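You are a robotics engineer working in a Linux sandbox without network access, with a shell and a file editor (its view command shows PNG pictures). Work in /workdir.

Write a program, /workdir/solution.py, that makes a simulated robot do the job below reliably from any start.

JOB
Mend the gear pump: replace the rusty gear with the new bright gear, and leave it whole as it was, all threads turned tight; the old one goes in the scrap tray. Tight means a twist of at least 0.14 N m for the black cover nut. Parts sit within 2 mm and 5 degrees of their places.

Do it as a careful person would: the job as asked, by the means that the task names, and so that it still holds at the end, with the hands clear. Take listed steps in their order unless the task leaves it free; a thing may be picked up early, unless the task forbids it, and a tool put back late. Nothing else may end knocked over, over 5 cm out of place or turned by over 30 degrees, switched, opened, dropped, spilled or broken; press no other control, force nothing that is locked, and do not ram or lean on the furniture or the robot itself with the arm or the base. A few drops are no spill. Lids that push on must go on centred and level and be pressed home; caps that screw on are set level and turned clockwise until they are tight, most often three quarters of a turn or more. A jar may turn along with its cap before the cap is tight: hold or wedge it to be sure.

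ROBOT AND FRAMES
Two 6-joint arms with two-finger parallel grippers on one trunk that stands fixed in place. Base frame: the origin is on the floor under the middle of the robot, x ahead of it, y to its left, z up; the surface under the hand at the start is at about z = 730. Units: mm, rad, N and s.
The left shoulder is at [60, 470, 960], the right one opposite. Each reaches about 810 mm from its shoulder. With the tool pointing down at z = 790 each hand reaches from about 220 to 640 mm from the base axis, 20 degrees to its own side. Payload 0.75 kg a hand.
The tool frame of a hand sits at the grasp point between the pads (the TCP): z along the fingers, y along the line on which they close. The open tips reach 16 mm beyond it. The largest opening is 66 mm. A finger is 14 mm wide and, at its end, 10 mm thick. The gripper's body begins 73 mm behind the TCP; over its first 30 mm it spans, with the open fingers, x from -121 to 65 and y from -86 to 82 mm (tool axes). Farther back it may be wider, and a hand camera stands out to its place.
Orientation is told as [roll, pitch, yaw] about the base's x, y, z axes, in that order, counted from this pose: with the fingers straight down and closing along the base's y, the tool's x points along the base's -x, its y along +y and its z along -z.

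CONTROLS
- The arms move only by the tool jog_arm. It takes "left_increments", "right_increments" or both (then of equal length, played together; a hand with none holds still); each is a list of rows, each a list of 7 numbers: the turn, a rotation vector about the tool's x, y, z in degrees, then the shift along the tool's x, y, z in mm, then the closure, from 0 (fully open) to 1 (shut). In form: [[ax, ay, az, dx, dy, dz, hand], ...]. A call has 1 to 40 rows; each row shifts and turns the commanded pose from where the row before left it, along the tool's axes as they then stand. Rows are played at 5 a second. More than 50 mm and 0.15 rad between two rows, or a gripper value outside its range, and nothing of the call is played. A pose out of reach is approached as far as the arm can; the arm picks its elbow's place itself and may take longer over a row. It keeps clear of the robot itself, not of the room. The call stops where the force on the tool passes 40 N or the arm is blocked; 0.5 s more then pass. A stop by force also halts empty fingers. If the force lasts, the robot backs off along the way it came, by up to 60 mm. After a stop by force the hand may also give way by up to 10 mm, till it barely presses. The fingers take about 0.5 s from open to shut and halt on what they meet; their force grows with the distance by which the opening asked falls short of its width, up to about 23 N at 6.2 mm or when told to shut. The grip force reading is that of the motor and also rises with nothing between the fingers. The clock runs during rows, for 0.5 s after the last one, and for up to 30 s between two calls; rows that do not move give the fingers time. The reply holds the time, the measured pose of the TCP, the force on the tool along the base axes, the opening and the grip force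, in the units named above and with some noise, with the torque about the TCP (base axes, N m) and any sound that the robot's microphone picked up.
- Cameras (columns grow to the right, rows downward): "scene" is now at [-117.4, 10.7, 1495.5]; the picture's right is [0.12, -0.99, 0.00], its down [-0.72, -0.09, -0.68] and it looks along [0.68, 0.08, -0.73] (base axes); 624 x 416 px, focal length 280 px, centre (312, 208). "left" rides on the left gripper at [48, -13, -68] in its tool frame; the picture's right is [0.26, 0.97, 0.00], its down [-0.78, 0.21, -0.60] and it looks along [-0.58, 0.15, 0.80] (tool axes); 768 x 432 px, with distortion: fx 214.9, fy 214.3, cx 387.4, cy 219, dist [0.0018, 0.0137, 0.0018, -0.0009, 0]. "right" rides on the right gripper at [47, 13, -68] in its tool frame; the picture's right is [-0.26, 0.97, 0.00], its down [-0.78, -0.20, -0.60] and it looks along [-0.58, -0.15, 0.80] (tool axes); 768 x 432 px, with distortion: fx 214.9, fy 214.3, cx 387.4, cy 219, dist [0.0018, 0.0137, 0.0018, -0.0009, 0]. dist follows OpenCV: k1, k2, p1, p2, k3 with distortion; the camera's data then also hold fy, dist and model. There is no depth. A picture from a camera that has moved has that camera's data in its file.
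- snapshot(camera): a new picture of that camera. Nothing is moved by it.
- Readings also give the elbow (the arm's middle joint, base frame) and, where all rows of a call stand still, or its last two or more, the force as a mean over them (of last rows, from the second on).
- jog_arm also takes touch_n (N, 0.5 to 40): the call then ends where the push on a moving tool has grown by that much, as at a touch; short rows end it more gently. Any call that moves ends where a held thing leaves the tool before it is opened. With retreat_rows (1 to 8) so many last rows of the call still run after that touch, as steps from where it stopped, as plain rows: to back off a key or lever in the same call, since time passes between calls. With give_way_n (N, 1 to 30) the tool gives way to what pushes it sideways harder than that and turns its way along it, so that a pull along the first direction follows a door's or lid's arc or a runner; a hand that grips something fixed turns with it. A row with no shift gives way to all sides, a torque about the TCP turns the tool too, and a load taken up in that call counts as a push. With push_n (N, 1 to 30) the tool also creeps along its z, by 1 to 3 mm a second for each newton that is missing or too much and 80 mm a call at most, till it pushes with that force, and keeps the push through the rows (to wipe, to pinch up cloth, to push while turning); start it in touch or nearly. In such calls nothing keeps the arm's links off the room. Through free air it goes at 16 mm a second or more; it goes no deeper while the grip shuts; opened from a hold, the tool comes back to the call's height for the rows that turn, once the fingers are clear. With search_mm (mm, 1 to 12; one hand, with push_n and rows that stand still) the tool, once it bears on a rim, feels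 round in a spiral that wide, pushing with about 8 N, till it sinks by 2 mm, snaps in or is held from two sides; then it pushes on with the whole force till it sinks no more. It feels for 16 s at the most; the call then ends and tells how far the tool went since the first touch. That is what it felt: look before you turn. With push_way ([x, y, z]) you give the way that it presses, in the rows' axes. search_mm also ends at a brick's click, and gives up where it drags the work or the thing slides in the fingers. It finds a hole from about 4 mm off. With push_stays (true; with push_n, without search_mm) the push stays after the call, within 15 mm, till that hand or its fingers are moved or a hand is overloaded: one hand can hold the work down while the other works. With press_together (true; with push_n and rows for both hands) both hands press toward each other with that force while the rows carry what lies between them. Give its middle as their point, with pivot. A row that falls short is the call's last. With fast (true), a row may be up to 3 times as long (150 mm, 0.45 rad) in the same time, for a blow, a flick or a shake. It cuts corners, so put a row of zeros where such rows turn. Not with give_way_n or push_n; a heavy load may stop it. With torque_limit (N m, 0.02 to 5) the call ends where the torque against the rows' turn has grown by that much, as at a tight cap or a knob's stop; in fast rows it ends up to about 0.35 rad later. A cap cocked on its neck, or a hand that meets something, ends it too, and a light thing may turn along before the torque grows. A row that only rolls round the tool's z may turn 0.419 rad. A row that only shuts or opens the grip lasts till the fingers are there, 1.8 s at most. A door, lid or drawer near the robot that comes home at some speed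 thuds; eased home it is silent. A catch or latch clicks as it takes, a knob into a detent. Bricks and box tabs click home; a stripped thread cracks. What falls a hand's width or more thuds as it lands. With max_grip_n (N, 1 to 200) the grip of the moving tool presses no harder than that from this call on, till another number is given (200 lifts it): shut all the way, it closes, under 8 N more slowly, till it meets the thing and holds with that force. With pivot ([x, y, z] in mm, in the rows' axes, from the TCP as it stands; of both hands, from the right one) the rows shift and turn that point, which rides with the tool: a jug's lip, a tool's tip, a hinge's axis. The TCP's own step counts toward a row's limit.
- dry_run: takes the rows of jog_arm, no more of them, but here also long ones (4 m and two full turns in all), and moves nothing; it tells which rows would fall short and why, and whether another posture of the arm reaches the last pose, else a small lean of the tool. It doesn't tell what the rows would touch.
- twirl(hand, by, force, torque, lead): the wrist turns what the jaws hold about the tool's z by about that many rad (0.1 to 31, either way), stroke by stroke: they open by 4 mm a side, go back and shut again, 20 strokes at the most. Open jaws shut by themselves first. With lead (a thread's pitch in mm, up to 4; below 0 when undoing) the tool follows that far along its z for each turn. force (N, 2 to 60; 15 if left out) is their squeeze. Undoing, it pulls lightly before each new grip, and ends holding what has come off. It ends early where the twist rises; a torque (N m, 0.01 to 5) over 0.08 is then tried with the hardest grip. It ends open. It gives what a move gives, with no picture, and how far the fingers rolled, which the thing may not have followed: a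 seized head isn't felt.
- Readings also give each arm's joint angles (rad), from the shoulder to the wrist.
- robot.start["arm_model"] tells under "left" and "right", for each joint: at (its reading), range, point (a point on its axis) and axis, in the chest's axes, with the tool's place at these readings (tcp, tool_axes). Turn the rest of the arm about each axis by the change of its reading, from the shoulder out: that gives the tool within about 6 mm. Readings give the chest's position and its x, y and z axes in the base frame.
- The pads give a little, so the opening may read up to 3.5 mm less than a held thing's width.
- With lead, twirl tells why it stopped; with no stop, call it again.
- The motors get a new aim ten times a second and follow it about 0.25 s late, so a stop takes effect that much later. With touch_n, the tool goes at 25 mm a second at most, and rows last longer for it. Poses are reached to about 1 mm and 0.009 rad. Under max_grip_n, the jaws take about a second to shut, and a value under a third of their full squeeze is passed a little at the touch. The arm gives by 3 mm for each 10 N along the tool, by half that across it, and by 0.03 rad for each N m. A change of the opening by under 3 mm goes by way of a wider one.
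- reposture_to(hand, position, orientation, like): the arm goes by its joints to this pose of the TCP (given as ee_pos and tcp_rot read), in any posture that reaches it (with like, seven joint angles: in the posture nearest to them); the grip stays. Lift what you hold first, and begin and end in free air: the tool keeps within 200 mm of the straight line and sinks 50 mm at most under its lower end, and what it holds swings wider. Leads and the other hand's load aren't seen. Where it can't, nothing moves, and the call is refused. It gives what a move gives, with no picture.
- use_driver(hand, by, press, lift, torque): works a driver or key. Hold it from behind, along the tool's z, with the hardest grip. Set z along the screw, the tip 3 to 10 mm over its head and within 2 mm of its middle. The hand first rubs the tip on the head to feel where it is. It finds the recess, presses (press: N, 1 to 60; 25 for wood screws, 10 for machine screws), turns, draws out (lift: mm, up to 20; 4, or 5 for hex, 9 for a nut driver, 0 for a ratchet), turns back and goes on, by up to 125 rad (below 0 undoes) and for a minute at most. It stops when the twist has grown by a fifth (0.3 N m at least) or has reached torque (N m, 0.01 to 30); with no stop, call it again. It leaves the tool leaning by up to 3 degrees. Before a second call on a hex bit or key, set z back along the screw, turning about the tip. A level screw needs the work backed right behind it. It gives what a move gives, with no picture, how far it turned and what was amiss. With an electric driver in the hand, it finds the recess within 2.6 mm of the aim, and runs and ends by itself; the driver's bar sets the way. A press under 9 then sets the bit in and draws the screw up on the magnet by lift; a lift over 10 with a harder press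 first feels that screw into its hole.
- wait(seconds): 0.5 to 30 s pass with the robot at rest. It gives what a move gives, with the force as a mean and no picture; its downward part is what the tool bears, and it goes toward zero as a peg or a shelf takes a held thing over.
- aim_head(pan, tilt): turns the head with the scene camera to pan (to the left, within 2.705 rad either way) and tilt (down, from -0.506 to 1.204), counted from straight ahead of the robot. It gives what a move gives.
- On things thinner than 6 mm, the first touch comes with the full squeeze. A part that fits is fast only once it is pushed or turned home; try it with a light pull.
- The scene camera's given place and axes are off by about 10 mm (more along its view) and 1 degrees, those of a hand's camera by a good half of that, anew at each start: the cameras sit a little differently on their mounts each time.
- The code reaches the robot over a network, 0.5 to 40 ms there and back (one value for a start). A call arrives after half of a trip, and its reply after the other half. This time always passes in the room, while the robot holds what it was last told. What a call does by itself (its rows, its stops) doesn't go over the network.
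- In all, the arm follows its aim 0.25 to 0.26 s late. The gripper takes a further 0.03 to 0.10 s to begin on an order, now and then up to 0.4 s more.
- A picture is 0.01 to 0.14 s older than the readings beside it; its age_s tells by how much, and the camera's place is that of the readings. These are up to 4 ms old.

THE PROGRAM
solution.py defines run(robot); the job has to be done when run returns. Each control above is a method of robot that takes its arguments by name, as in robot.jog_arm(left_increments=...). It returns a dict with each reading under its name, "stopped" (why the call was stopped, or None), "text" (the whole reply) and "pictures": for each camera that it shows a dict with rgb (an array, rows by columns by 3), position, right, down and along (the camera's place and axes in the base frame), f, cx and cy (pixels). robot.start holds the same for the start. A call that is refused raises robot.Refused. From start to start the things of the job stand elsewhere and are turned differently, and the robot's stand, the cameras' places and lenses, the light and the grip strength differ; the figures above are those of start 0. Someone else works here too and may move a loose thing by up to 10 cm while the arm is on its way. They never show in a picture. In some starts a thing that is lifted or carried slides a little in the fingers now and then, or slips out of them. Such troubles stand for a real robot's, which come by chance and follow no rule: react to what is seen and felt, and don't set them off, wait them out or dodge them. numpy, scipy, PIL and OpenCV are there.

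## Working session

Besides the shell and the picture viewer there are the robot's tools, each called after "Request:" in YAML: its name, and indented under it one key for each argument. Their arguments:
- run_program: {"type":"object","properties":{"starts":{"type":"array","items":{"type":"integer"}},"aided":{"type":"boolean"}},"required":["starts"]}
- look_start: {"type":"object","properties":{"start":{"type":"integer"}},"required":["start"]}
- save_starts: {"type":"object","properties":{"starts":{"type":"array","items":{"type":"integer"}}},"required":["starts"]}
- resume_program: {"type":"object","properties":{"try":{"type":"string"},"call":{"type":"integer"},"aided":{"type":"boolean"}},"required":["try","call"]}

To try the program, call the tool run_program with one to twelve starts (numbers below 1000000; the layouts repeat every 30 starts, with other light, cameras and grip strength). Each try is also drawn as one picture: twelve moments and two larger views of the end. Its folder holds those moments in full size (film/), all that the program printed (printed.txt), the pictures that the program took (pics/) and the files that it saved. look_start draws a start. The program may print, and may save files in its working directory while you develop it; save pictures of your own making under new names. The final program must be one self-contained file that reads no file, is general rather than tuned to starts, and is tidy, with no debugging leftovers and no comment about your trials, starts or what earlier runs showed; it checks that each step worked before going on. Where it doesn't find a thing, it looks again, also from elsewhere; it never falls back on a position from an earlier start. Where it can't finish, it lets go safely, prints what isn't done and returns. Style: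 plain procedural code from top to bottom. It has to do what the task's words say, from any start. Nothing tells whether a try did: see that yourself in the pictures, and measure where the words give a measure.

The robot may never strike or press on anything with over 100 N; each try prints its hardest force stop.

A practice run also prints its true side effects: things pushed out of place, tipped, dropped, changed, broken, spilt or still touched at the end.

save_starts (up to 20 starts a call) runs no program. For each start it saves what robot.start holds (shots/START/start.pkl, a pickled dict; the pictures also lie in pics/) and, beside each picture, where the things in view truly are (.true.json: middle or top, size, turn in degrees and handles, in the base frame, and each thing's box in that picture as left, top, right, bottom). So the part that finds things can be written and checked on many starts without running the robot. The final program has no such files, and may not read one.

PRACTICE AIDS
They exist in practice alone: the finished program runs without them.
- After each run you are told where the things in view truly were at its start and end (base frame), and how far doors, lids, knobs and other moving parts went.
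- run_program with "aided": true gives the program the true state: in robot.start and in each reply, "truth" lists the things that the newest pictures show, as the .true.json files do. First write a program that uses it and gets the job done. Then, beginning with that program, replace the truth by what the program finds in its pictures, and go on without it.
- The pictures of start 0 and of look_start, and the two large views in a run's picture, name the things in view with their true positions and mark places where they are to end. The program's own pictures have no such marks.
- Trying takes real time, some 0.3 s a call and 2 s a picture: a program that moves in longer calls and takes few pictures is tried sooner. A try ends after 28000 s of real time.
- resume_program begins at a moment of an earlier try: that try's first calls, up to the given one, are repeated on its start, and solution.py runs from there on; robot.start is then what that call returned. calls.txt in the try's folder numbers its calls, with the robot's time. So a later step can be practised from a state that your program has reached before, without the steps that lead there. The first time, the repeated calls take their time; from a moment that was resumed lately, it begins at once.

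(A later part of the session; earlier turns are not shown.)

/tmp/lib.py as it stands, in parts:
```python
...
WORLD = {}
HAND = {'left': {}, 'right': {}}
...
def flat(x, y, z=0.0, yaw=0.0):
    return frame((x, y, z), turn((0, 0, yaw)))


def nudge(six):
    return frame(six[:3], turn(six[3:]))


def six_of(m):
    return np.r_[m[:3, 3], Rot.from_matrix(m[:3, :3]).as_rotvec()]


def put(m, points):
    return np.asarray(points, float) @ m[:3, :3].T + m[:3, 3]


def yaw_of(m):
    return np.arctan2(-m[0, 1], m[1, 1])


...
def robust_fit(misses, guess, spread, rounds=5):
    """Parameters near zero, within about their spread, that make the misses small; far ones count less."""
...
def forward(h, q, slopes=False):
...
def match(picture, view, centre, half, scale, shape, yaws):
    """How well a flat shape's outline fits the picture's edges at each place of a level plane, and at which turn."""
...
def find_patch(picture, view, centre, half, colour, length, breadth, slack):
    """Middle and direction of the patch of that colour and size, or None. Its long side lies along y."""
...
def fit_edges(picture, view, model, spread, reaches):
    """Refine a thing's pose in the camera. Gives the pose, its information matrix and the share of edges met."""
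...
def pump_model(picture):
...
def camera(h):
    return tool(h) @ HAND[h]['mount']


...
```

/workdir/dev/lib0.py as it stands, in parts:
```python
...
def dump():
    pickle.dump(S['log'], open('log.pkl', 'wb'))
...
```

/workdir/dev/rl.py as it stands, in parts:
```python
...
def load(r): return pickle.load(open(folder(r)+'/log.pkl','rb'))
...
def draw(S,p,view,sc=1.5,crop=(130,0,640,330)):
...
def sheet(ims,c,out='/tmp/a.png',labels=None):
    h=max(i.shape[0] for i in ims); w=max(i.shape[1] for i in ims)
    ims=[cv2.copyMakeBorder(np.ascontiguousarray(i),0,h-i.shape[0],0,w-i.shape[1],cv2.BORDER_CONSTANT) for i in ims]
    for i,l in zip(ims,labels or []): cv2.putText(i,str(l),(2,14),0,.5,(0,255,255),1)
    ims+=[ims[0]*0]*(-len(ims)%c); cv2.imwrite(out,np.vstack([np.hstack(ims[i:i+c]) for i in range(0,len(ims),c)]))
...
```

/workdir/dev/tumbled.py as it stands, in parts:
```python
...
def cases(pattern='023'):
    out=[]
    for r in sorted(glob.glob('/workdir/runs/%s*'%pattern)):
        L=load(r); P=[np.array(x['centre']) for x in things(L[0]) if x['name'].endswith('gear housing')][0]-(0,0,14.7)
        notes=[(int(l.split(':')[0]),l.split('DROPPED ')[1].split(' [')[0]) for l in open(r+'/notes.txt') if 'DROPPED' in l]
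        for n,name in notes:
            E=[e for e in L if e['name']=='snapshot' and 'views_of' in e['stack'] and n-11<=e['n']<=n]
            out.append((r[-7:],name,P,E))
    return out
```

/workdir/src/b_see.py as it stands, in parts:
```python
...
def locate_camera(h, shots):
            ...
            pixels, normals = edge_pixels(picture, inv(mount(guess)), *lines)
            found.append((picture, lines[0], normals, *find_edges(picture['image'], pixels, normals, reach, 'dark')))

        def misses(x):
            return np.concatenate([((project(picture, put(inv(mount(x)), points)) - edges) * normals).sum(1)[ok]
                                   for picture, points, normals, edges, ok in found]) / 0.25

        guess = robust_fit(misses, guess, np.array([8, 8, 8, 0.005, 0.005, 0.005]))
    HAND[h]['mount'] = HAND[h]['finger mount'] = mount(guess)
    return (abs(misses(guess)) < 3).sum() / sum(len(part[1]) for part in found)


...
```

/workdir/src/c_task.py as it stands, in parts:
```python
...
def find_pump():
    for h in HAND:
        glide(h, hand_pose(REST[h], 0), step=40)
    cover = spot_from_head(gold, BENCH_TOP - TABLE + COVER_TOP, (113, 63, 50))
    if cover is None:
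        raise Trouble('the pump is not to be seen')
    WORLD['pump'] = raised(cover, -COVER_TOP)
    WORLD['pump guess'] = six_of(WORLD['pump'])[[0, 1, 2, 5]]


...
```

```bash
cd /workdir && grep -vE " load | view |turned|bores" runs/025_start111/notes.txt | awk -F: '$1>=640' | cut -c1-230 | head -90
```

```text
641: lowered cover (0, 0, 0) [0.36 0.21 0.27 0.18 0.08 0.14] [ 1.3 -0.7  9.8]
643:    height 0.6 ['[0, 1, 37] y-90 t0']
647: sight cover [(0.79, array([-0.99,  0.62, 27.02]), 0, 0), (0.7, array([-0.92,  0.67, 26.84]), -180, 0)] ['[0, 0, 37] y-90 t0']
647: MARK cover_on
649: sight first nut [(1.0, array([-125.53,   84.92,  -47.99]), 1, 0), (1.0, array([-125.56,   84.88,  -47.98]), 2, 0)] ['[-126, 85, -42] y29 t0', '[-159, 83, -42] y29 t0', '[-91, 86, -42] y29 t0']
651: sight first nut [(1.0, array([-124.24,   84.8 ,  -48.97]), 0, 0), (1.0, array([-124.24,   84.79,  -48.98]), 0, 0)] ['[-126, 85, -42] y29 t0', '[-159, 83, -42] y29 t0', '[-91, 86, -42] y29 t0']
663: at grip first nut [-1.08  1.42 -0.65 -0.03  0.04 -0.21] [-123.18   83.37  -30.32    0.03   -0.04   -1.03]
681: nut on stud [-0.75  0.68 50.44] [ 2.  -1.1 11.4]
683: first turn [ -0.58  45.16  68.21   0.37  -2.19 179.72] [ 0.7 -0.5  0.8] 12.6
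693: run down 600.17 12.1 [  -0.07   45.26   67.09    0.07    0.09 -179.74] 0.02
697: run down 899.89 12.2 [   0.21   45.69   65.43    0.27   -0.1  -179.51] 0.03
701: run down 1199.03 12.5 [   0.19   45.     67.      0.39   -0.23 -178.77] 0.04
705: run down 1498.86 12.4 [   0.66   45.3    65.44    0.63   -0.12 -178.72] -0.02
709: run down 1798.28 12.3 [  -0.32   45.49   64.42    0.14    0.02 -177.85] 0.05
713: run down 2097.83 12.4 [   1.01   45.41   64.42    0.56   -0.19 -177.15] 0.0
727: twists [0.   0.24 0.22 0.2  0.22 0.22 0.22 0.2  0.19 0.2  0.16] 12.7 13.7 [ 0.04 45.   63.41 -0.17 -0.04 22.2 ]
727: run down 2198.84 13.7 [ 0.04 45.   63.41 -0.17 -0.04 22.2 ] 0.16
740: twists fail [0.   0.16 0.14 0.14 0.12 0.11 0.1  0.09 0.08 0.08 0.05] 13.7 13.8 [ 0.44 45.7  65.43 -0.15 -0.2  61.99]
740: run down 2218.95 13.8 [ 0.44 45.7  65.43 -0.15 -0.2  61.99] 0.05
753: twists [0.   0.21 0.21 0.19 0.22 0.21 0.2  0.2  0.19 0.14] 12.8 13.8 [ 0.16 45.47 65.43 -0.18 -0.06 79.56]
753: run down 2261.35 13.8 [ 0.16 45.47 65.43 -0.18 -0.06 79.56] 0.14
766: twists fail [0.   0.13 0.12 0.1  0.14 0.12 0.1  0.12 0.13 0.05 0.07] 13.9 13.9 [ 0.59 45.56 65.44 -0.21 -0.22 60.78]
766: run down 2280.37 13.9 [ 0.59 45.56 65.44 -0.21 -0.22 60.78] 0.07
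778: twists [0.   0.27 0.18 0.19 0.17 0.2  0.19 0.17 0.12] 12.8 14.0 [ 0.76 45.91 66.18 -0.27 -0.31 76.38]
778: run down 2324.78 14.0 [ 0.76 45.91 66.18 -0.27 -0.31 76.38] 0.12
791: twists fail [0.   0.19 0.11 0.14 0.16 0.11 0.11 0.07 0.07 0.09 0.02] 13.8 13.8 [ 0.65 45.5  65.16 -0.26 -0.24 57.23]
791: run down 2344.37 13.8 [ 0.65 45.5  65.16 -0.26 -0.24 57.23] 0.02
804: twists [0.   0.24 0.21 0.21 0.23 0.17 0.21 0.17 0.16 0.15] 12.9 14.0 [ 0.59 45.56 65.99 -0.16 -0.18 74.19]
804: run down 2387.69 14.0 [ 0.59 45.56 65.99 -0.16 -0.18 74.19] 0.15
817: twists fail [0.   0.14 0.12 0.14 0.16 0.09 0.1  0.08 0.06 0.11 0.1 ] 14.0 14.0 [ 0.33 44.59 65.16 -0.4  -0.18 55.21]
817: run down 2407.05 14.0 [ 0.33 44.59 65.16 -0.4  -0.18 55.21] 0.1
830: twists [0.   0.24 0.21 0.22 0.2  0.15 0.22 0.15 0.13 0.17] 12.9 14.1 [-0.02 44.36 65.99 -0.35  0.18 72.29]
830: run down 2450.25 14.1 [-0.02 44.36 65.99 -0.35  0.18 72.29] 0.17
843: twists fail [0.   0.13 0.15 0.12 0.16 0.08 0.1  0.07 0.08 0.04 0.05] 13.9 13.9 [ 0.26 44.85 64.61 -0.43 -0.08 53.2 ]
843: run down 2469.45 13.9 [ 0.26 44.85 64.61 -0.43 -0.08 53.2 ] 0.05
854: twists [0.   0.23 0.2  0.19 0.19 0.22 0.18 0.19] 12.9 13.9 [ 0.05 45.06 65.43 -0.26  0.03 74.28]
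854: run down 2508.47 13.9 [ 0.05 45.06 65.43 -0.26  0.03 74.28] 0.19
867: twists fail [0.   0.15 0.12 0.15 0.14 0.08 0.12 0.1  0.12 0.09 0.05] 13.6 13.9 [ 0.48 45.15 64.97 -0.17 -0.11 55.16]
867: run down 2528.29 13.9 [ 0.48 45.15 64.97 -0.17 -0.11 55.16] 0.05
877: twists [0.   0.23 0.25 0.22 0.19 0.21 0.14] 12.6 13.6 [ 0.69 44.24 65.99 -0.49 -0.09 78.88]
877: run down 2564.9 13.6 [ 0.69 44.24 65.99 -0.49 -0.09 78.88] 0.14
890: twists fail [0.   0.21 0.2  0.2  0.16 0.18 0.14 0.17 0.14 0.07 0.14] 13.3 13.8 [-0.02 44.94 65.44 -0.23 -0.11 60.49]
890: run down 2584.21 13.8 [-0.02 44.94 65.44 -0.23 -0.11 60.49] 0.14
900: twists [0.   0.26 0.24 0.26 0.24 0.18 0.23] 12.3 13.3 [ 0.49 45.47 65.99 -0.16 -0.29 77.93]
900: run down 2627.18 13.3 [ 0.49 45.47 65.99 -0.16 -0.29 77.93] 0.23
913: twists fail [0.   0.18 0.24 0.16 0.18 0.15 0.15 0.17 0.13 0.12 0.09] 13.3 14.0 [ 0.73 45.82 66.17 -0.32 -0.03 59.21]
913: run down 2646.89 14.0 [ 0.73 45.82 66.17 -0.32 -0.03 59.21] 0.09
929: twists [0.   0.26 0.21 0.25 0.21 0.18 0.16 0.14 0.21 0.18] 12.7 13.7 [ 0.95 45.35 65.99 -0.33  0.06 70.35]
929: run down 2695.99 13.7 [ 0.95 45.35 65.99 -0.33  0.06 70.35] 0.18
935: sight second nut [(1.0, array([-157.67,   82.88,  -47.86]), 1, 0), (1.0, array([-157.67,   82.88,  -47.86]), 1, 0)] ['[0, 46, 50] y118 t0', '[-159, 83, -42] y29 t0', '[-91, 86, -42] y29 t0']
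937: sight second nut [(1.0, array([-156.82,   82.59,  -48.34]), 0, 0), (1.0, array([-156.82,   82.59,  -48.35]), 0, 0)] ['[-159, 83, -42] y29 t0', '[-91, 86, -42] y29 t0']
947: at grip second nut [ 0.65 -1.19  0.15  0.26 -0.17  0.32] [-157.45   83.79  -30.5    -0.26    0.18   -0.77]
967: nut on stud [-0.85 -0.09 48.74] [ 5.4 -4.8  5.2]
969: first turn [-17.14 -42.57  65.8   -1.05  -1.49 172.3 ] [ 2.  -0.1 -0.6] 12.3
976: run down 599.6 12.1 [-17.97 -42.98  66.89   0.16  -0.43 172.82] 0.01
981: run down 898.74 12.4 [-16.4  -43.16  67.42  -0.24   0.03 173.74] 0.03
986: run down 1198.11 12.3 [-17.83 -42.6   64.93   0.58  -0.41 174.41] 0.03
991: run down 1497.6 12.3 [-17.78 -42.67  63.46   0.47  -0.28 175.1 ] 0.04
995: run down 1797.08 12.4 [-16.64 -42.85  64.58  -0.08  -0.17 175.28] 0.04
999: run down 2096.85 12.2 [-17.22 -42.75  63.46   0.23  -0.26 175.59] 0.03
1010: twists [0.   0.05 0.11 0.18 0.22 0.24 0.17 0.2 ] 12.3 13.3 [-19.7  -43.93  63.46   0.35   0.25  30.37]
1010: run down 2181.88 13.3 [-19.7  -43.93  63.46   0.35   0.25  30.37] 0.2
1023: twists fail [0.   0.23 0.17 0.19 0.16 0.2  0.19 0.16 0.16 0.13 0.1 ] 13.1 14.0 [-18.04 -43.87  64.78  -0.14   0.04  72.02]
1023: run down 2201.53 14.0 [-18.04 -43.87  64.78  -0.14   0.04  72.02] 0.1
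1036: twists [0.   0.2  0.18 0.22 0.23 0.2  0.22 0.19 0.18 0.21] 12.5 13.7 [-19.67 -43.67  65.34   0.14   0.12  18.39]
1036: run down 2256.25 13.7 [-19.67 -43.67  65.34   0.14   0.12  18.39] 0.21
1052: twists fail [0.   0.19 0.12 0.12 0.15 0.13 0.11 0.12 0.1  0.12 0.05] 13.6 13.9 [-18.83 -45.    66.52  -0.21   0.07  59.37]
1052: run down 2275.79 13.9 [-18.83 -45.    66.52  -0.21   0.07  59.37] 0.05
1065: twists [0.   0.26 0.2  0.22 0.25 0.19 0.24 0.19 0.15] 12.8 14.0 [-19.92 -43.36  65.35   0.23   0.18  15.75]
1065: run down 2319.5 14.0 [-19.92 -43.36  65.35   0.23   0.18  15.75] 0.15
1081: twists fail [0.   0.12 0.12 0.15 0.12 0.12 0.09 0.1  0.08 0.06 0.08] 13.7 13.9 [-18.3  -44.49  64.24  -0.18   0.19  57.16]
1081: run down 2338.76 13.9 [-18.3  -44.49  64.24  -0.18   0.19  57.16] 0.08
1095: twists [0.   0.24 0.21 0.25 0.19 0.22 0.2  0.17 0.15 0.13] 12.6 13.8 [-18.05 -44.8   64.47  -0.45   0.21  72.05]
1095: run down 2384.13 13.8 [-18.05 -44.8   64.47  -0.45   0.21  72.05] 0.13
1108: twists fail [0.   0.13 0.11 0.14 0.1  0.11 0.06 0.08 0.05 0.08 0.02] 13.8 13.7 [-18.64 -44.06  65.37  -0.07   0.2   52.52]
1108: run down 2403.84 13.7 [-18.64 -44.06  65.37  -0.07   0.2   52.52] 0.02
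1120: twists [0.   0.18 0.25 0.19 0.18 0.21 0.17 0.16 0.14] 13.0 14.0 [-18.13 -43.76  65.95  -0.01   0.05  71.79]
1120: run down 2444.75 14.0 [-18.13 -43.76  65.95  -0.01   0.05  71.79] 0.14
1136: twists fail [0.   0.14 0.13 0.1  0.12 0.11 0.1  0.09 0.06 0.05 0.08] 13.5 13.5 [-18.49 -44.25  66.52  -0.13   0.19  52.74]
1136: run down 2464.06 13.5 [-18.49 -44.25  66.52  -0.13   0.19  52.74] 0.08
1147: twists [0.   0.21 0.2  0.2  0.2  0.2  0.16 0.16] 12.8 13.9 [-19.06 -44.71  65.    -0.32   0.1   72.37]
1147: run down 2504.0 13.9 [-19.06 -44.71  65.    -0.32   0.1   72.37] 0.16
1160: twists fail [0.   0.19 0.16 0.15 0.13 0.15 0.11 0.08 0.07 0.1  0.06] 13.8 13.8 [-19.55 -45.    66.25  -0.04   0.09  53.24]
1160: run down 2523.42 13.8 [-19.55 -45.    66.25  -0.04   0.09  53.24] 0.06
1172: twists [0.   0.22 0.24 0.25 0.23 0.21 0.18] 12.4 13.5 [-17.79 -43.31  65.34  -0.07   0.23  76.75]
1172: run down 2560.43 13.5 [-17.79 -43.31  65.34  -0.07   0.23  76.75] 0.18
1186: twists fail [0.   0.16 0.17 0.16 0.15 0.14 0.11 0.12 0.1  0.13 0.09] 13.1 14.0 [-19.59 -44.62  64.78  -0.03   0.04  56.95]
1186: run down 2580.43 14.0 [-19.59 -44.62  64.78  -0.03   0.04  56.95] 0.09
1198: twists [0.   0.19 0.16 0.21 0.2  0.19 0.17 0.17] 12.6 13.6 [-18.54 -44.81  65.89  -0.4    0.32  69.96]
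1198: run down 2627.81 13.6 [-18.54 -44.81  65.89  -0.4    0.32  69.96] 0.17
```

```bash
cd /workdir && cat > /tmp/g.py <<'E'
import sys; sys.path.insert(0,'/workdir/dev'); from rl import *
for d in sorted(glob.glob('/workdir/runs/02[0-5]_*')):
    if not os.path.exists(d+'/log.pkl') or os.path.getsize(d+'/log.pkl')<1000: continue
    try: L=load(d)
    except Exception as e: print(d,'bad'); continue
    R=[e['reply'] for e in L if 'left_grasp_force' in e['reply']]
    f=[(r['left_grasp_force'],r['left_grip_width']) for r in R if 11.5<r['left_grip_width']<13 and r['left_grasp_force']>10]
    g=[r['right_grasp_force'] for r in R if 35<r['right_grip_width']<39 and r['right_grasp_force']>10]
    tw=[max(map(float,re.findall(r'\[(.*?)\]',l)[0].split())) for l in open(d+'/notes.txt') if 'twists [' in l]
    if f: print(os.path.basename(d),np.median(f,axis=0),np.median(g) if g else None,np.array(tw)[:8])
    del L,R
E
python /tmp/g.py; ls runs/025_start109/pics | tail -40 | tr '\n' ' '
```

```text
020_start1 [33.  12.3] None []
020_start2 [33.  12.1] None []
021_start1 [33.  12.1] 32.9 []
021_start2 [33. 12.] 33.0 []
021_start4 [30.  12.2] 30.0 [0.1  0.05 0.1  0.09 0.24 0.32 0.07 0.13]
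021_start9 [33.  12.1] 32.6 [0.08 0.12 0.1  0.1  0.32 0.07 0.06 0.07]
022_start12 [30.  12.2] 30.0 [0.32 0.28 0.29]
022_start16 [33.  12.1] 32.8 []
022_start19 [33.  12.1] 32.8 [0.29 0.29 0.33]
022_start2 [33.  12.2] 32.9 [0.33 0.26 0.22]
022_start25 [29.  12.2] 28.7 []
022_start3 [33. 12.] None []
023_start1 [33.  12.1] 32.9 []
023_start10 [21.  12.3] 21.0 []
023_start13 [32.  12.1] 32.0 []
023_start21 [25.9 12.2] 25.9 []
023_start5 [24.  12.2] 24.05 []
023_start7 [29.  12.2] 29.0 []
024_start12 [30.  12.2] 29.9 [0.29 0.29 0.32 0.32 0.28 0.31]
024_start16 [33.  12.1] 32.9 [0.28 0.32 0.3  0.27 0.28 0.32]
024_start2 [33.  12.1] 33.0 [0.3  0.29 0.3  0.32 0.28 0.3 ]
024_start25 [29.  12.3] 29.0 [0.28 0.29 0.3  0.3  0.29 0.26]
024_start3 [33.  12.1] None [0.34 0.35 0.29 0.3  0.32 0.3 ]
024_start9 [33.  12.2] 32.849999999999994 [0.29 0.3  0.28 0.34 0.32 0.3 ]
025_start100 [29.  12.2] 29.0 [0.35 0.32 0.27 0.3  0.3  0.28]
025_start103 [33.  12.1] 32.8 [0.28 0.32 0.26 0.3  0.3  0.3 ]
025_start111 [21.  12.4] 21.0 [0.24 0.22 0.27 0.24 0.24 0.23 0.25 0.26]
636_right.json 636_right.png 639_right.json 639_right.png 651_right.json 651_right.png 658_left.json 658_left.png 661_right.json 661_right.png 663_right.json 663_right.png 682_right.json 682_right.png 684_right.json 684_right.png 686_right.json 686_right.png 701_right.json 701_right.png 707_left.json 707_left.png 709_left.json 709_left.png 723_left.json 723_left.png 727_right.json 727_right.png 729_right.json 729_right.png 747_right.json 747_right.png 749_right.json 749_right.png 751_right.json 751_right.png 754_right.json 754_right.png 766_right.json 766_right.png 
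```

```bash
cd /workdir && ls runs/025_start109/pics/*.png | wc -l; ls runs/025_start109/pics/ | grep png | tail -52 | tr '\n' ' '; cat runs/025_start109/pics/766_right.json | head -c 600; python - <<'E'
import sys; sys.path.insert(0,'/workdir/dev'); from rl import *
fs=sorted(glob.glob('/workdir/runs/025_start109/pics/*.png'))[-42:]
sheet([cv2.resize(cv2.imread(f)[:330,130:640],None,fx=.42,fy=.42,interpolation=cv2.INTER_AREA) for f in fs],7,labels=[os.path.basename(f)[:-4] for f in fs])
E
```

```text
104
441_left.png 443_left.png 445_left.png 456_left.png 462_left.png 464_left.png 466_left.png 486_left.png 489_left.png 491_left.png 503_left.png 509_right.png 511_right.png 530_right.png 532_right.png 534_right.png 536_right.png 548_right.png 554_right.png 557_left.png 560_right.png 562_right.png 582_right.png 584_right.png 586_right.png 591_right.png 601_right.png 607_left.png 611_right.png 613_right.png 632_right.png 634_right.png 636_right.png 639_right.png 651_right.png 658_left.png 661_right.png 663_right.png 682_right.png 684_right.png 686_right.png 701_right.png 707_left.png 709_left.png 723_left.png 727_right.png 729_right.png 747_right.png 749_right.png 751_right.png 754_right.png 766_right.png {"position": [207.1, -96.3, 820.5], "right": [-0.2433, 0.9687, 0.0496], "down": [0.7619, 0.1592, 0.6278], "along": [0.6002, 0.1905, -0.7768], "f": 214.9, "cx": 387.4, "cy": 219.0, "fy": 214.3, "dist": [0.0018, 0.0137, 0.0018, -0.0009, 0], "model": "radial", "age_s": 0.125}
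```

View /tmp/a.png

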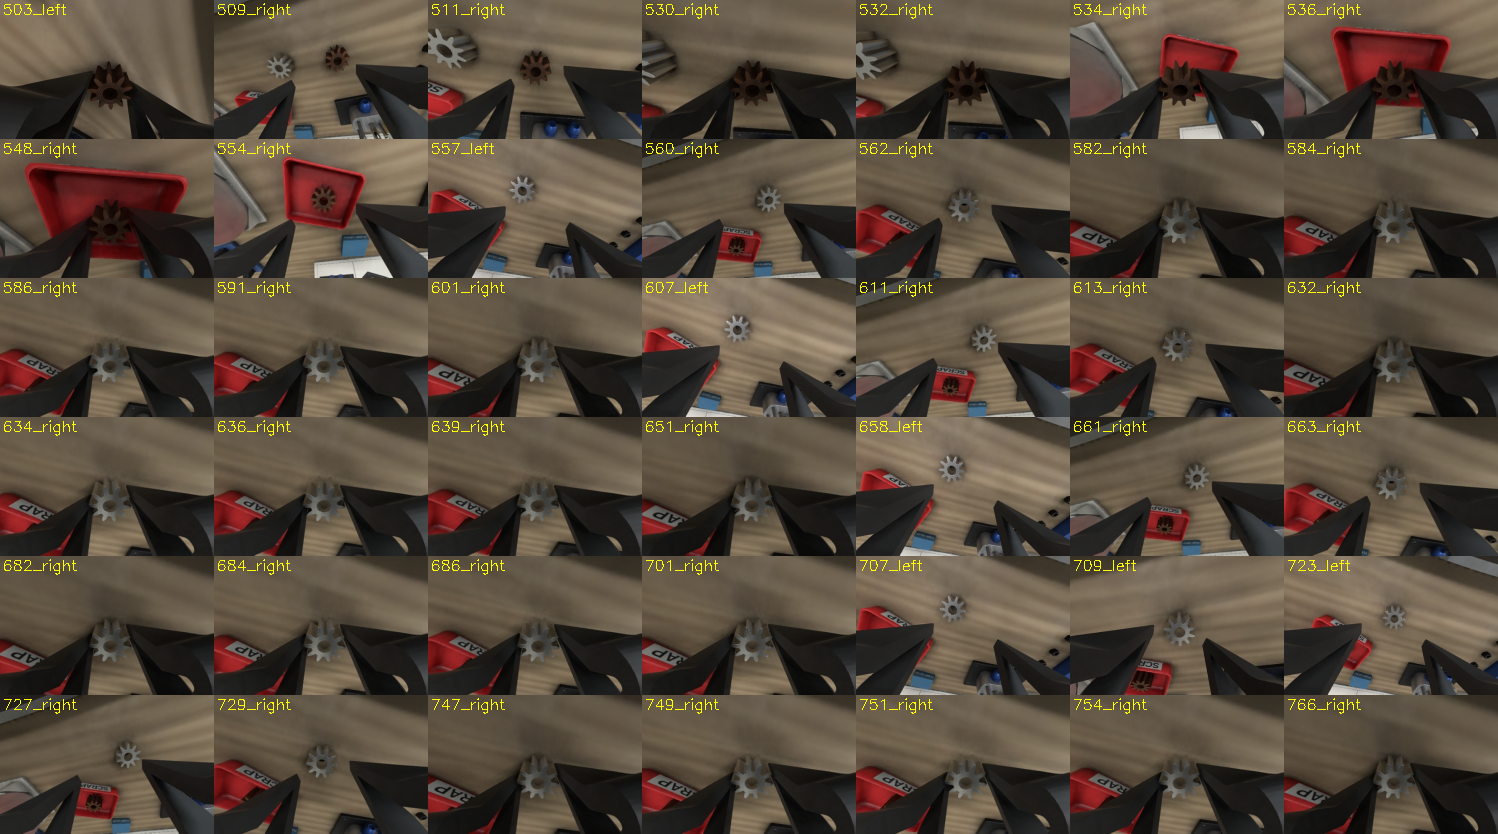

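```bash
cd /workdir && cat > /tmp/jc.py <<'E'
import sys; sys.path.insert(0,'/workdir/dev'); from rl import *
from numpy.linalg import inv,norm
S=lib(); S.truth=lambda n:''; S.say=lambda *a:None
cache='/tmp/jc.pkl'
if not os.path.exists(cache):
    data=[]
    for d in sorted(glob.glob('/workdir/runs/02[45]_*')):
        if not os.path.exists(d+'/notes.txt'): continue
        try: L=load(d)
        except Exception: continue
        hands,world,_=pickle.load(open(d+'/mark_ready.pkl','rb')); obs=[]
        P=[np.array(x['centre']) for e in L for x in ((e['reply'].get('truth') or []) if not isinstance(e['reply'].get('truth'),dict) else e['reply']['truth']['things']) if x['name'].endswith('gear housing')][0]-(0,0,14.7)
        byn={e['n']:e for e in L}
        for l in open(d+'/notes.txt'):
            m=re.match(r'(\d+): sight (.*?) \[\(([\d.]+), array\(\[(.*?)\]\).*?\)\] (\[.*\])',l)
            if not m: continue
            e=byn[int(m[1])]; h=e['args']['camera']; hs,w=pickle.loads(e['state'])
            for k in hs: S.HAND[k].clear(); S.HAND[k].update(hs[k])
            seen=S.put(w['pump'],np.array(m[4].split(','),float)); T=[np.array(t.split(','),float)+P for t in re.findall(r"'\[(.*?)\]",m[5])]
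            if not T: continue
            t=min(T,key=lambda t:norm((t-seen)[:2]))
            if norm((t-seen)[:2])<50: obs.append((h,m[2],hs[h]['q'],S.put(inv(S.camera(h)),seen),t))
        world.pop('bench'); data.append((os.path.basename(d),hands,world,P,obs)); del L,byn
    pickle.dump(data,open(cache,'wb'))
data=pickle.load(open(cache,'rb'))
def report(tag,obs,P):
    out=[]
    for h in ('left','right'):
        E=[(S.put(S.forward(h,q+S.HAND[h]['offsets'])@S.HAND[h]['mount'],c)-t)[:2] for hh,n,q,c,t in obs if hh==h and norm((t-P)[:2])>90]
        out.append(np.array(E))
    d=(S.WORLD['pump'][:3,3]-P)
    print('  ',tag,'pump',d.round(1),round(57.3*S.yaw_of(S.WORLD['pump']),2),' left',out[0].mean(0).round(1),abs(out[0]).max(0).round(1),' right',*( (out[1].mean(0).round(1),abs(out[1]).max(0).round(1)) if len(out[1]) else ()))
def joint():
    W=S.WORLD
    def misses(x):
        pump=S.flat(*(W['pump guess']+x[24:])); parts=[]
        for h,y in zip(S.HAND,(x[:12],x[12:24])):
            mount=S.nudge(y[6:])@S.HAND[h]['finger mount']
            parts+=[wh@S.six_of(inv(pump)@S.forward(h,q+y[:6])@mount@v) for q,v,wh in S.HAND[h]['views']]
        return np.concatenate(parts)
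    spread=np.r_[([0.05]*6+[.5,.3,.7,.004,.004,.004])*2,30,30,1.5,.1]
    guess=np.concatenate([np.r_[H['offsets'],S.six_of(H['mount']@inv(H['finger mount']))] for H in S.HAND.values()]+[S.six_of(W['pump'])[[0,1,2,5]]-W['pump guess']])
    m0=misses(guess); x=S.robust_fit(misses,guess,spread,8); m1=misses(x)
    for h,y in zip(S.HAND,(x[:12],x[12:24])): S.HAND[h].update(offsets=y[:6],mount=S.nudge(y[6:])@S.HAND[h]['finger mount'])
    W['pump']=S.flat(*(W['pump guess']+x[24:])); n=6*len(S.HAND['left']['views'])
    print('   rms',[round(float(np.sqrt((m**2).mean())),2) for m in (m0[:n],m0[n:],m1[:n],m1[n:])],np.degrees(x[:6]),np.degrees(x[12:18]))
for name,hands,world,P,obs in data:
    for k in hands: S.HAND[k].clear(); S.HAND[k].update(hands[k])
    S.WORLD.clear(); S.WORLD.update(world); print(name,len(hands['right']['views']))
    report('old',obs,P); joint(); report('new',obs,P)
E
python /tmp/jc.py
```

```text
024_start12 5
   old pump [ 1.1 -2.4 -1.3] -0.44  left [ 0.8 -1.7] [2.2 2.7]  right [-0.1 -3.4] [0.7 3.7]
   rms [0.74, 0.9, 0.74, 0.9] [ 0.3  -0.02  0.11  0.69 -1.05 -1.82] [ 0.2   0.34 -0.82 -2.05  2.22 -4.04]
   new pump [ 0.4 -3.1 -1. ] -0.64  left [ 0.2 -2.1] [2.4 3.1]  right [-1.2 -4.2] [1.5 4.3]
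024_start16 5
   old pump [ 7.4  3.6 -0.4] 0.58  left [6.5 3.2] [7.8 3.7]  right [9.1 4.7] [9.2 5. ]
   rms [0.73, 0.52, 0.73, 0.44] [ 0.85  0.47 -0.3  -3.35 -0.97 -0.32] [ 0.13  0.1  -0.05  0.8  -2.85  2.94]
   new pump [ 6.3  2.4 -0.4] 0.51  left [5.6 2.3] [6.7 2.9]  right [7.6 3.7] [7.7 4.2]
024_start2 5
   old pump [ 0.  -7.6 -1.2] -1.25  left [ 2.1 -5.2] [5.4 6.4]  right [ -6.4 -17.2] [14.4 24.4]
   rms [0.7, 1.61, 0.71, 1.15] [-0.05  0.27 -0.48  1.15 -1.82  0.17] [-0.06 -0.29  0.66 -0.97 -1.33 -0.34]
   new pump [ 6.1 -2.3 -1.2] -0.3  left [ 6.8 -1.7] [7.8 2.4]  right [ 4.8 -3.6] [6.5 4.5]
024_start25 5
   old pump [ 2.7 -0.2 -0.5] -0.27  left [3.2 0.9] [4.7 7.2]  right [1.3 2.8] [ 2.6 10.9]
   rms [0.5, 2.65, 0.5, 2.59] [ 1.17  0.5  -0.67 -0.97 -0.38  2.34] [-1.19 -0.3   1.03  0.62  2.26  3.29]
   new pump [-1.  -4.6 -0.5] -0.87  left [-0.1 -2. ] [6.  4.8]  right [-5.1 -5. ] [8.6 5.6]
024_start3 5
   old pump [ 1.4 -7.8 -0.1] -0.57  left [ 1.  -7.2] [ 4.2 11.3]  right
   rms [3.29, 1.41, 3.29, 0.59] [-1.41 -0.13  0.22  3.94 -1.63 -1.13] [ 0.31 -0.2   0.39 -1.22 -1.28 -2.13]
   new pump [ 6.3 -0.9  0.2] 0.19  left [ 5.7 -2.2] [7.7 4. ]  right
024_start9 5
   old pump [15.7 13.9 -0.1] 1.35  left [14.  11.3] [18.5 12.2]  right [16.7 10.3] [16.8 10.4]
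   rms [0.66, 10.4, 0.66, 4.15] [ 2.29  0.16 -0.13 -5.26 -1.77 -2.28] [-2.3  -0.28 -0.12  5.    1.53 -0.09]
   new pump [ 2.5 -0.3 -0.1] -0.59  left [3.2 1.7] [5.6 3.1]  right [-0.4 -0.7] [1.1 1. ]
025_start100 5
   old pump [-13.1  -6.3  -0.8] -0.53  left [-12.5  -5.6] [14.5  6.4]  right [-18.7 -10.1] [19.6 11.3]
   rms [0.65, 2.09, 0.65, 1.11] [-1.83 -0.14  0.13  3.47  2.58 -3.37] [-0.18 -0.68  0.65  1.93 -0.69  0.73]
   new pump [-2.3  3.6 -0.5] 0.88  left [-3.6  1. ] [7.1 1.9]  right [-2.1  2.6] [2.2 3.1]
025_start103 5
   old pump [1.  0.2 0.1] -0.09  left [1.5 0.3] [2.3 1.1]  right [-3.8 -4.1] [4.2 5.4]
   rms [0.64, 1.29, 0.65, 1.09] [-0.23  0.14 -0.37 -0.21 -0.4  -0.83] [-1.04 -0.25 -0.41  3.19 -0.81  1.63]
   new pump [ 4.9  3.8 -0.1] 0.43  left [4.6 2.7] [6.  3.3]  right [5.5 1.8] [6.  2.5]
025_start111 5
   old pump [ 1.4  2.6 -1. ] 0.72  left [0.7 1.4] [2.4 1.9]  right [2.  6.8] [3.7 9.4]
   rms [0.8, 1.48, 0.83, 0.86] [-0.21 -0.07 -0.18  1.84  0.87 -3.27] [-2.49 -1.26  1.86  4.7   2.05 -2.87]
   new pump [-4.6 -2.6 -0.5] -0.41  left [-3.9 -1.8] [6.2 2.7]  right [-9.1 -4.6] [10.7  5.6]
```

```bash
cd /workdir && cat >> /tmp/jc.py <<'E'
print()
for name,hands,world,P,obs in data:
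    for k in hands: S.HAND[k].clear(); S.HAND[k].update(hands[k])
    S.WORLD.clear(); S.WORLD.update(world); joint()
    print(name,[np.array([np.sqrt(((wh@S.six_of(inv(S.WORLD['pump'])@S.forward(h,q+H['offsets'])@H['mount']@v))**2).mean()) for q,v,wh in H['views']]).round(1) for h,H in S.HAND.items()])
E
python /tmp/jc.py | tail -19 | grep -v rms; grep " view " runs/024_start9/notes.txt runs/024_start3/notes.txt runs/024_start25/notes.txt | cut -c1-150
```

```text
024_start12 [array([0.9, 0.8, 0.4, 0.8, 0.6, 1.1, 0.7, 0.4]), array([0.8, 0.6, 0.9, 0.7, 1.3])]
024_start16 [array([0.8, 0.4, 0.6, 0.4, 0.7, 0.4, 1.2, 0.9]), array([0.4, 0.5, 0.6, 0.5, 0.3])]
024_start2 [array([0.5, 0.6, 0.4, 0.8, 0.6, 0.8, 0.9, 1. ]), array([0.5, 1. , 2.1, 0.6, 0.7])]
024_start25 [array([0.5, 0.6, 0.4, 0.6, 0.5, 0.5, 0.6, 0.3]), array([0.3, 0.6, 5.6, 0.4, 1. ])]
024_start3 [array([9.2, 0.6, 0.5, 0.5, 1. , 0.3, 0.8, 0.5]), array([0.4, 1. , 0.6, 0.5, 0.4])]
024_start9 [array([0.6, 0.5, 0.5, 0.4, 1.1, 0.9, 0.5, 0.4]), array([9.2, 0.7, 0.9, 0.9, 0.3])]
025_start100 [array([0.5, 0.8, 0.2, 0.8, 0.7, 0.5, 0.7, 0.7]), array([0.9, 0.9, 2. , 0.5, 0.6])]
025_start103 [array([0.4, 0.7, 0.9, 0.8, 0.5, 0.8, 0.4, 0.5]), array([0.4, 0.4, 1.9, 1.3, 0.6])]
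025_start111 [array([0.9, 1.1, 0.7, 1. , 0.3, 0.8, 0.7, 0.9]), array([0.7, 0.5, 1.1, 1.2, 0.5])]
runs/024_start9/notes.txt:12: view left 0.91 [-0.03 -0.01 -0.01 -0.01  0.01  0.  ] [ 0.57  0.25 -0.45 -5.14 -1.37 -0.68] [489.04  82.89 777.35   0.   
runs/024_start9/notes.txt:14: view left 0.98 [ 0.06  0.07  0.12  0.03 -0.02  0.02] [ 0.32 -0.12  0.24 -5.07 -1.79 -2.5 ] [489.7   84.53 777.45   0.   
runs/024_start9/notes.txt:16: view left 0.95 [-0.21 -0.12  0.69 -0.06  0.03 -0.03] [ 0.31  0.02  0.08 -5.16 -1.86 -2.59] [490.25  84.28 777.3    0.   
runs/024_start9/notes.txt:18: view left 0.98 [ 0.05  0.03  0.15 -0.02  0.03 -0.1 ] [ 0.3   0.04  0.06 -5.17 -1.87 -2.62] [490.37  84.3  777.26   0.   
runs/024_start9/notes.txt:20: view left 0.86 [-0.82  0.04 -0.61  0.03  0.29 -0.02] [ 0.32 -0.06  0.15 -5.23 -1.89 -2.56] [490.22  84.51 777.54   0.   
runs/024_start9/notes.txt:22: view left 0.78 [ 0.03 -0.37  0.33 -0.1  -0.06 -0.21] [ 0.32  0.08 -0.01 -5.24 -1.82 -2.52] [490.5   84.24 777.31   0.   
runs/024_start9/notes.txt:24: view left 0.89 [ 0.42  0.11  0.21 -0.03  0.02  0.09] [ 0.35  0.17 -0.13 -5.25 -1.77 -2.39] [490.7   84.04 777.15   0.   
runs/024_start9/notes.txt:26: view left 0.83 [ 0.    0.04  0.   -0.07  0.05  0.09] [ 0.37  0.17 -0.14 -5.26 -1.77 -2.27] [490.68  83.94 777.16   0.   
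runs/024_start9/notes.txt:36: view right 0.6 [-0.05 -0.01 -0.11 -0.94  0.4  -0.16] [-0.15 -0.94  1.74  0.7  -2.95 -0.81] [490.68  83.94 777.16   0.   
runs/024_start9/notes.txt:38: view right 0.92 [-1.77 -0.07  0.29  0.09 -4.25  0.08] [-0.92  2.2  -4.32  2.13  0.61 -0.95] [490.68  83.94 777.16   0.  
runs/024_start9/notes.txt:40: view right 0.79 [ 0.    0.77  1.47  0.1  -3.39 -0.16] [-1.46  1.98 -3.71  2.99  0.15 -1.55] [490.68  83.94 777.16   0.  
runs/024_start9/notes.txt:42: view right 0.93 [-1.9   0.43  1.08  0.41 -3.3   0.33] [-1.48  2.22 -4.1   2.95  0.37 -1.48] [490.68  83.94 777.16   0.  
runs/024_start9/notes.txt:44: view right 0.87 [ 0.01  0.37  0.19  0.38 -3.53  0.19] [-1.42  2.7  -5.04  2.8   1.1  -1.38] [490.68  83.94 777.16   0.  
runs/024_start3/notes.txt:12: view left 0.56 [-0.01  0.02  0.01  0.02  0.01  0.  ] [ 0.19 -0.19 -0.9   1.64 -3.33  0.21] [498.31 155.82 777.42   0.   
runs/024_start3/notes.txt:14: view left 0.95 [-0.21  0.44  8.77 -0.11 -3.74 -0.19] [ 0.25  1.72 -4.13  2.19 -1.95  1.44] [503.15 149.42 777.78   0.   
runs/024_start3/notes.txt:16: view left 0.96 [-0.44  0.   -0.3   0.01 -2.42  0.2 ] [ 0.28  1.31 -2.4   2.56 -2.55  2.24] [495.2  153.27 778.03   0.   
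runs/024_start3/notes.txt:18: view left 0.98 [-1.61  0.11  0.4  -0.1  -0.67 -0.04] [-0.14  1.12 -2.1   3.68 -1.04  0.71] [485.3  156.45 778.16   0.   
runs/024_start3/notes.txt:20: view left 0.77 [-1.37 -0.08 -0.48  0.01  0.28  0.02] [-0.34  0.81 -1.72  4.09 -0.62 -0.03] [481.   157.89 778.43   0.   
runs/024_start3/notes.txt:22: view left 0.79 [-0.68  0.18  0.41  0.01  0.08  0.02] [-0.44  0.08 -0.3   4.05 -1.32 -0.66] [477.42 160.96 777.87   0.   
runs/024_start3/notes.txt:24: view left 0.94 [-0.24  0.16  0.78 -0.06  0.07  0.13] [-0.45 -0.07  0.16  3.98 -1.62 -0.77] [476.39 161.9  777.27   0.   
runs/024_start3/notes.txt:26: view left 0.79 [-0.32 -0.42  0.06 -0.15  0.06  0.06] [-0.47 -0.09  0.2   3.95 -1.65 -0.97] [476.39 162.2  777.22   0.   
runs/024_start3/notes.txt:36: view right 0.97 [-0.01 -0.01 -0.02 -0.08  1.4  -0.35] [ 0.04 -2.16  3.71 -0.66 -1.64 -1.05] [476.39 162.2  777.22   0.  
runs/024_start3/notes.txt:38: view right 0.94 [ 0.75  0.52 -0.19 -0.56  0.07 -0.26] [ 0.63 -3.93  7.45 -1.97 -4.03 -0.88] [476.39 162.2  777.22   0.  
runs/024_start3/notes.txt:40: view right 0.93 [-0.45 -0.38  0.63 -0.15  0.1   0.01] [ 0.54 -4.09  7.9  -1.74 -4.57 -1.05] [476.39 162.2  777.22   0.  
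runs/024_start3/notes.txt:42: view right 0.99 [-0.09 -0.62  0.46 -0.01 -0.02  0.04] [ 0.54 -3.89  7.55 -1.73 -4.39 -1.04] [476.39 162.2  777.22   0.  
runs/024_start3/notes.txt:44: view right 0.94 [-0.69 -0.3  -0.03 -0.18  0.06 -0.04] [ 0.55 -4.14  8.14 -1.88 -4.95 -0.93] [476.39 162.2  777.22   0.  
runs/024_start25/notes.txt:12: view left 0.95 [-0.01 -0.   -0.   -0.    0.   -0.  ] [ 0.24  0.11 -0.14 -0.92 -0.59  0.04] [478.94 121.11 777.32   0.  
runs/024_start25/notes.txt:14: view left 0.97 [-0.02  0.04 -0.14  0.04 -0.01 -0.03] [ 0.41  0.77 -1.3  -0.79 -0.03  1.46] [479.19 118.65 777.22   0.  
runs/024_start25/notes.txt:16: view left 0.93 [-0.3   0.06  0.14 -0.04  0.05  0.02] [ 0.5   0.48 -0.83 -0.82 -0.25  1.97] [477.96 119.43 777.38   0.  
runs/024_start25/notes.txt:18: view left 0.96 [ 0.04 -0.09 -0.23 -0.    0.04 -0.13] [ 0.51  0.42 -0.7  -0.83 -0.34  2.1 ] [477.78 119.55 777.24   0.  
runs/024_start25/notes.txt:20: view left 0.89 [-0.34  0.04  0.17 -0.05  0.17  0.06] [ 0.55  0.4  -0.67 -0.91 -0.34  2.28] [477.66 119.67 777.32   0.  
runs/024_start25/notes.txt:22: view left 0.82 [ 0.12 -0.08  0.45 -0.06 -0.03 -0.09] [ 0.56  0.56 -0.87 -0.92 -0.27  2.36] [478.12 119.29 777.07   0.  
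runs/024_start25/notes.txt:24: view left 0.93 [-0.23 -0.03  0.42 -0.12  0.09  0.05] [ 0.57  0.56 -0.81 -0.96 -0.31  2.38] [477.97 119.53 776.84   0.  
runs/024_start25/notes.txt:26: view left 0.82 [-0.22  0.03  0.13 -0.05  0.    0.04] [ 0.57  0.49 -0.67 -0.97 -0.37  2.33] [477.71 119.83 776.83   0.  
runs/024_start25/notes.txt:36: view right 0.97 [ 0.02  0.02  0.02  0.1  -0.06  0.02] [-1.39  1.96 -3.3   0.99  4.09  2.44] [477.71 119.83 776.83   0. 
runs/024_start25/notes.txt:38: view right 0.97 [-0.09 -0.11  0.03  0.01 -0.   -0.02] [-1.4   2.08 -3.55  0.99  4.22  2.41] [477.71 119.83 776.83   0. 
runs/024_start25/notes.txt:40: view right 0.48 [ 3.18  1.23 -3.27 -0.38  1.88 -0.59] [-1.4   1.5  -2.36  0.95  3.42  2.45] [477.71 119.83 776.83   0. 
runs/024_start25/notes.txt:42: view right 0.97 [ 0.55 -0.12  0.02  0.   -0.15 -0.11] [-1.38  1.68 -2.74  0.93  3.77  2.46] [477.71 119.83 776.83   0. 
runs/024_start25/notes.txt:44: view right 0.94 [ 0.23 -0.25  0.92  0.21 -0.03  0.04] [-1.37  2.   -3.38  0.97  4.18  2.46] [477.71 119.83 776.83   0. 
```

```bash
cd /workdir && cat > /tmp/fv.py <<'E'
import sys; sys.path.insert(0,'/workdir/dev'); from rl import *
from numpy.linalg import inv,norm
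S=lib(); S.truth=lambda n:''; S.say=lambda *a:None
cache='/tmp/fv.pkl'
if not os.path.exists(cache):
    C=[]
    for d in sorted(glob.glob('/workdir/runs/02[2345]_*')):
        if not os.path.exists(d+'/notes.txt'): continue
        try: L=load(d)
        except Exception: continue
        for e in L[:60]:
            if e['name']=='snapshot' and 'learn_arm' in e['stack'] and 'look_at_pump' in e['stack']:
                h,w=pickle.loads(e['state']); w.pop('bench',0); e['state']=pickle.dumps((h,w)); C.append((os.path.basename(d),e))
        del L
    pickle.dump(C,open(cache,'wb'))
C=pickle.load(open(cache,'rb')); ims=[];lab=[]; seen={}
A=np.array
res=[]
for d,e in C:
    h=e['args']['camera']; k=seen[d,h]=seen.get((d,h),-1)+1
    if k>2: continue
    p=pic(S,e); view=inv(S.camera(h))@S.WORLD['pump']
    cover=S.find_patch(p,view,A([0,0,S.COVER_TOP]),130,S.gold,113,63,50)
    if cover is None: print(d,e['n'],'none'); continue
    v0=view@cover@S.flat(0,0,-S.COVER_TOP)
    v1=S.fit_edges(p,v0,lambda v:S.pump_model(p)(v)[1:3],A([10,10,10,.06,.06,.06]),(15,10,6,4,3))[0]
    v2,_,s=S.fit_edges(p,v1,S.pump_model(p),A([3,3,3,.02,.02,.02]),(7,4,2,2)); im=draw(S,p,v2,1)
    v3,_,s3=S.fit_edges(p,v2,S.pump_model(p),A([10,10,10,.06,.06,.06]),(15,10,7,4,2,2))
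    v4,_,s4=S.fit_edges(p,v1,S.pump_model(p),A([10,10,10,.06,.06,.06]),(15,10,7,4,2,2))
    res.append((s,s3,s4))
    if min(s,s3,s4)<.8: print(d,e['n'],h,k,np.round([s,s3,s4],2)); ims+=[im]; lab+=[d+' %d'%e['n']]
print(len(res),np.mean(res,0)); sheet(ims[:9],3,labels=lab)
E
python /tmp/fv.py
```

```text
022_start16 40 right 2 [0.74 0.76 0.75]
022_start19 36 right 0 [0.78 0.79 0.8 ]
022_start19 40 right 2 [0.78 0.78 0.78]
022_start2 40 right 2 [0.66 0.66 0.66]
022_start25 40 right 2 [0.5  0.93 0.93]
023_start1 38 right 1 [0.48 0.89 0.89]
023_start1 40 right 2 [0.66 0.66 0.63]
023_start10 40 right 2 [0.58 0.59 0.59]
023_start13 40 right 2 [0.78 0.76 0.78]
023_start21 40 right 2 [0.74 0.75 0.74]
023_start5 40 right 2 [0.73 0.71 0.72]
023_start7 40 right 2 [0.6  0.59 0.6 ]
024_start16 40 right 2 [0.77 0.78 0.78]
024_start2 40 right 2 [0.65 0.66 0.65]
024_start25 40 right 2 [0.48 0.94 0.94]
024_start3 12 left 0 [0.56 0.88 0.87]
024_start9 36 right 0 [0.6  0.87 0.87]
024_start9 40 right 2 [0.79 0.8  0.8 ]
025_start100 40 right 2 [0.75 0.74 0.73]
025_start103 40 right 2 [0.76 0.76 0.76]
025_start111 40 right 2 [0.76 0.76 0.76]
126 [0.89 0.91 0.91]
```

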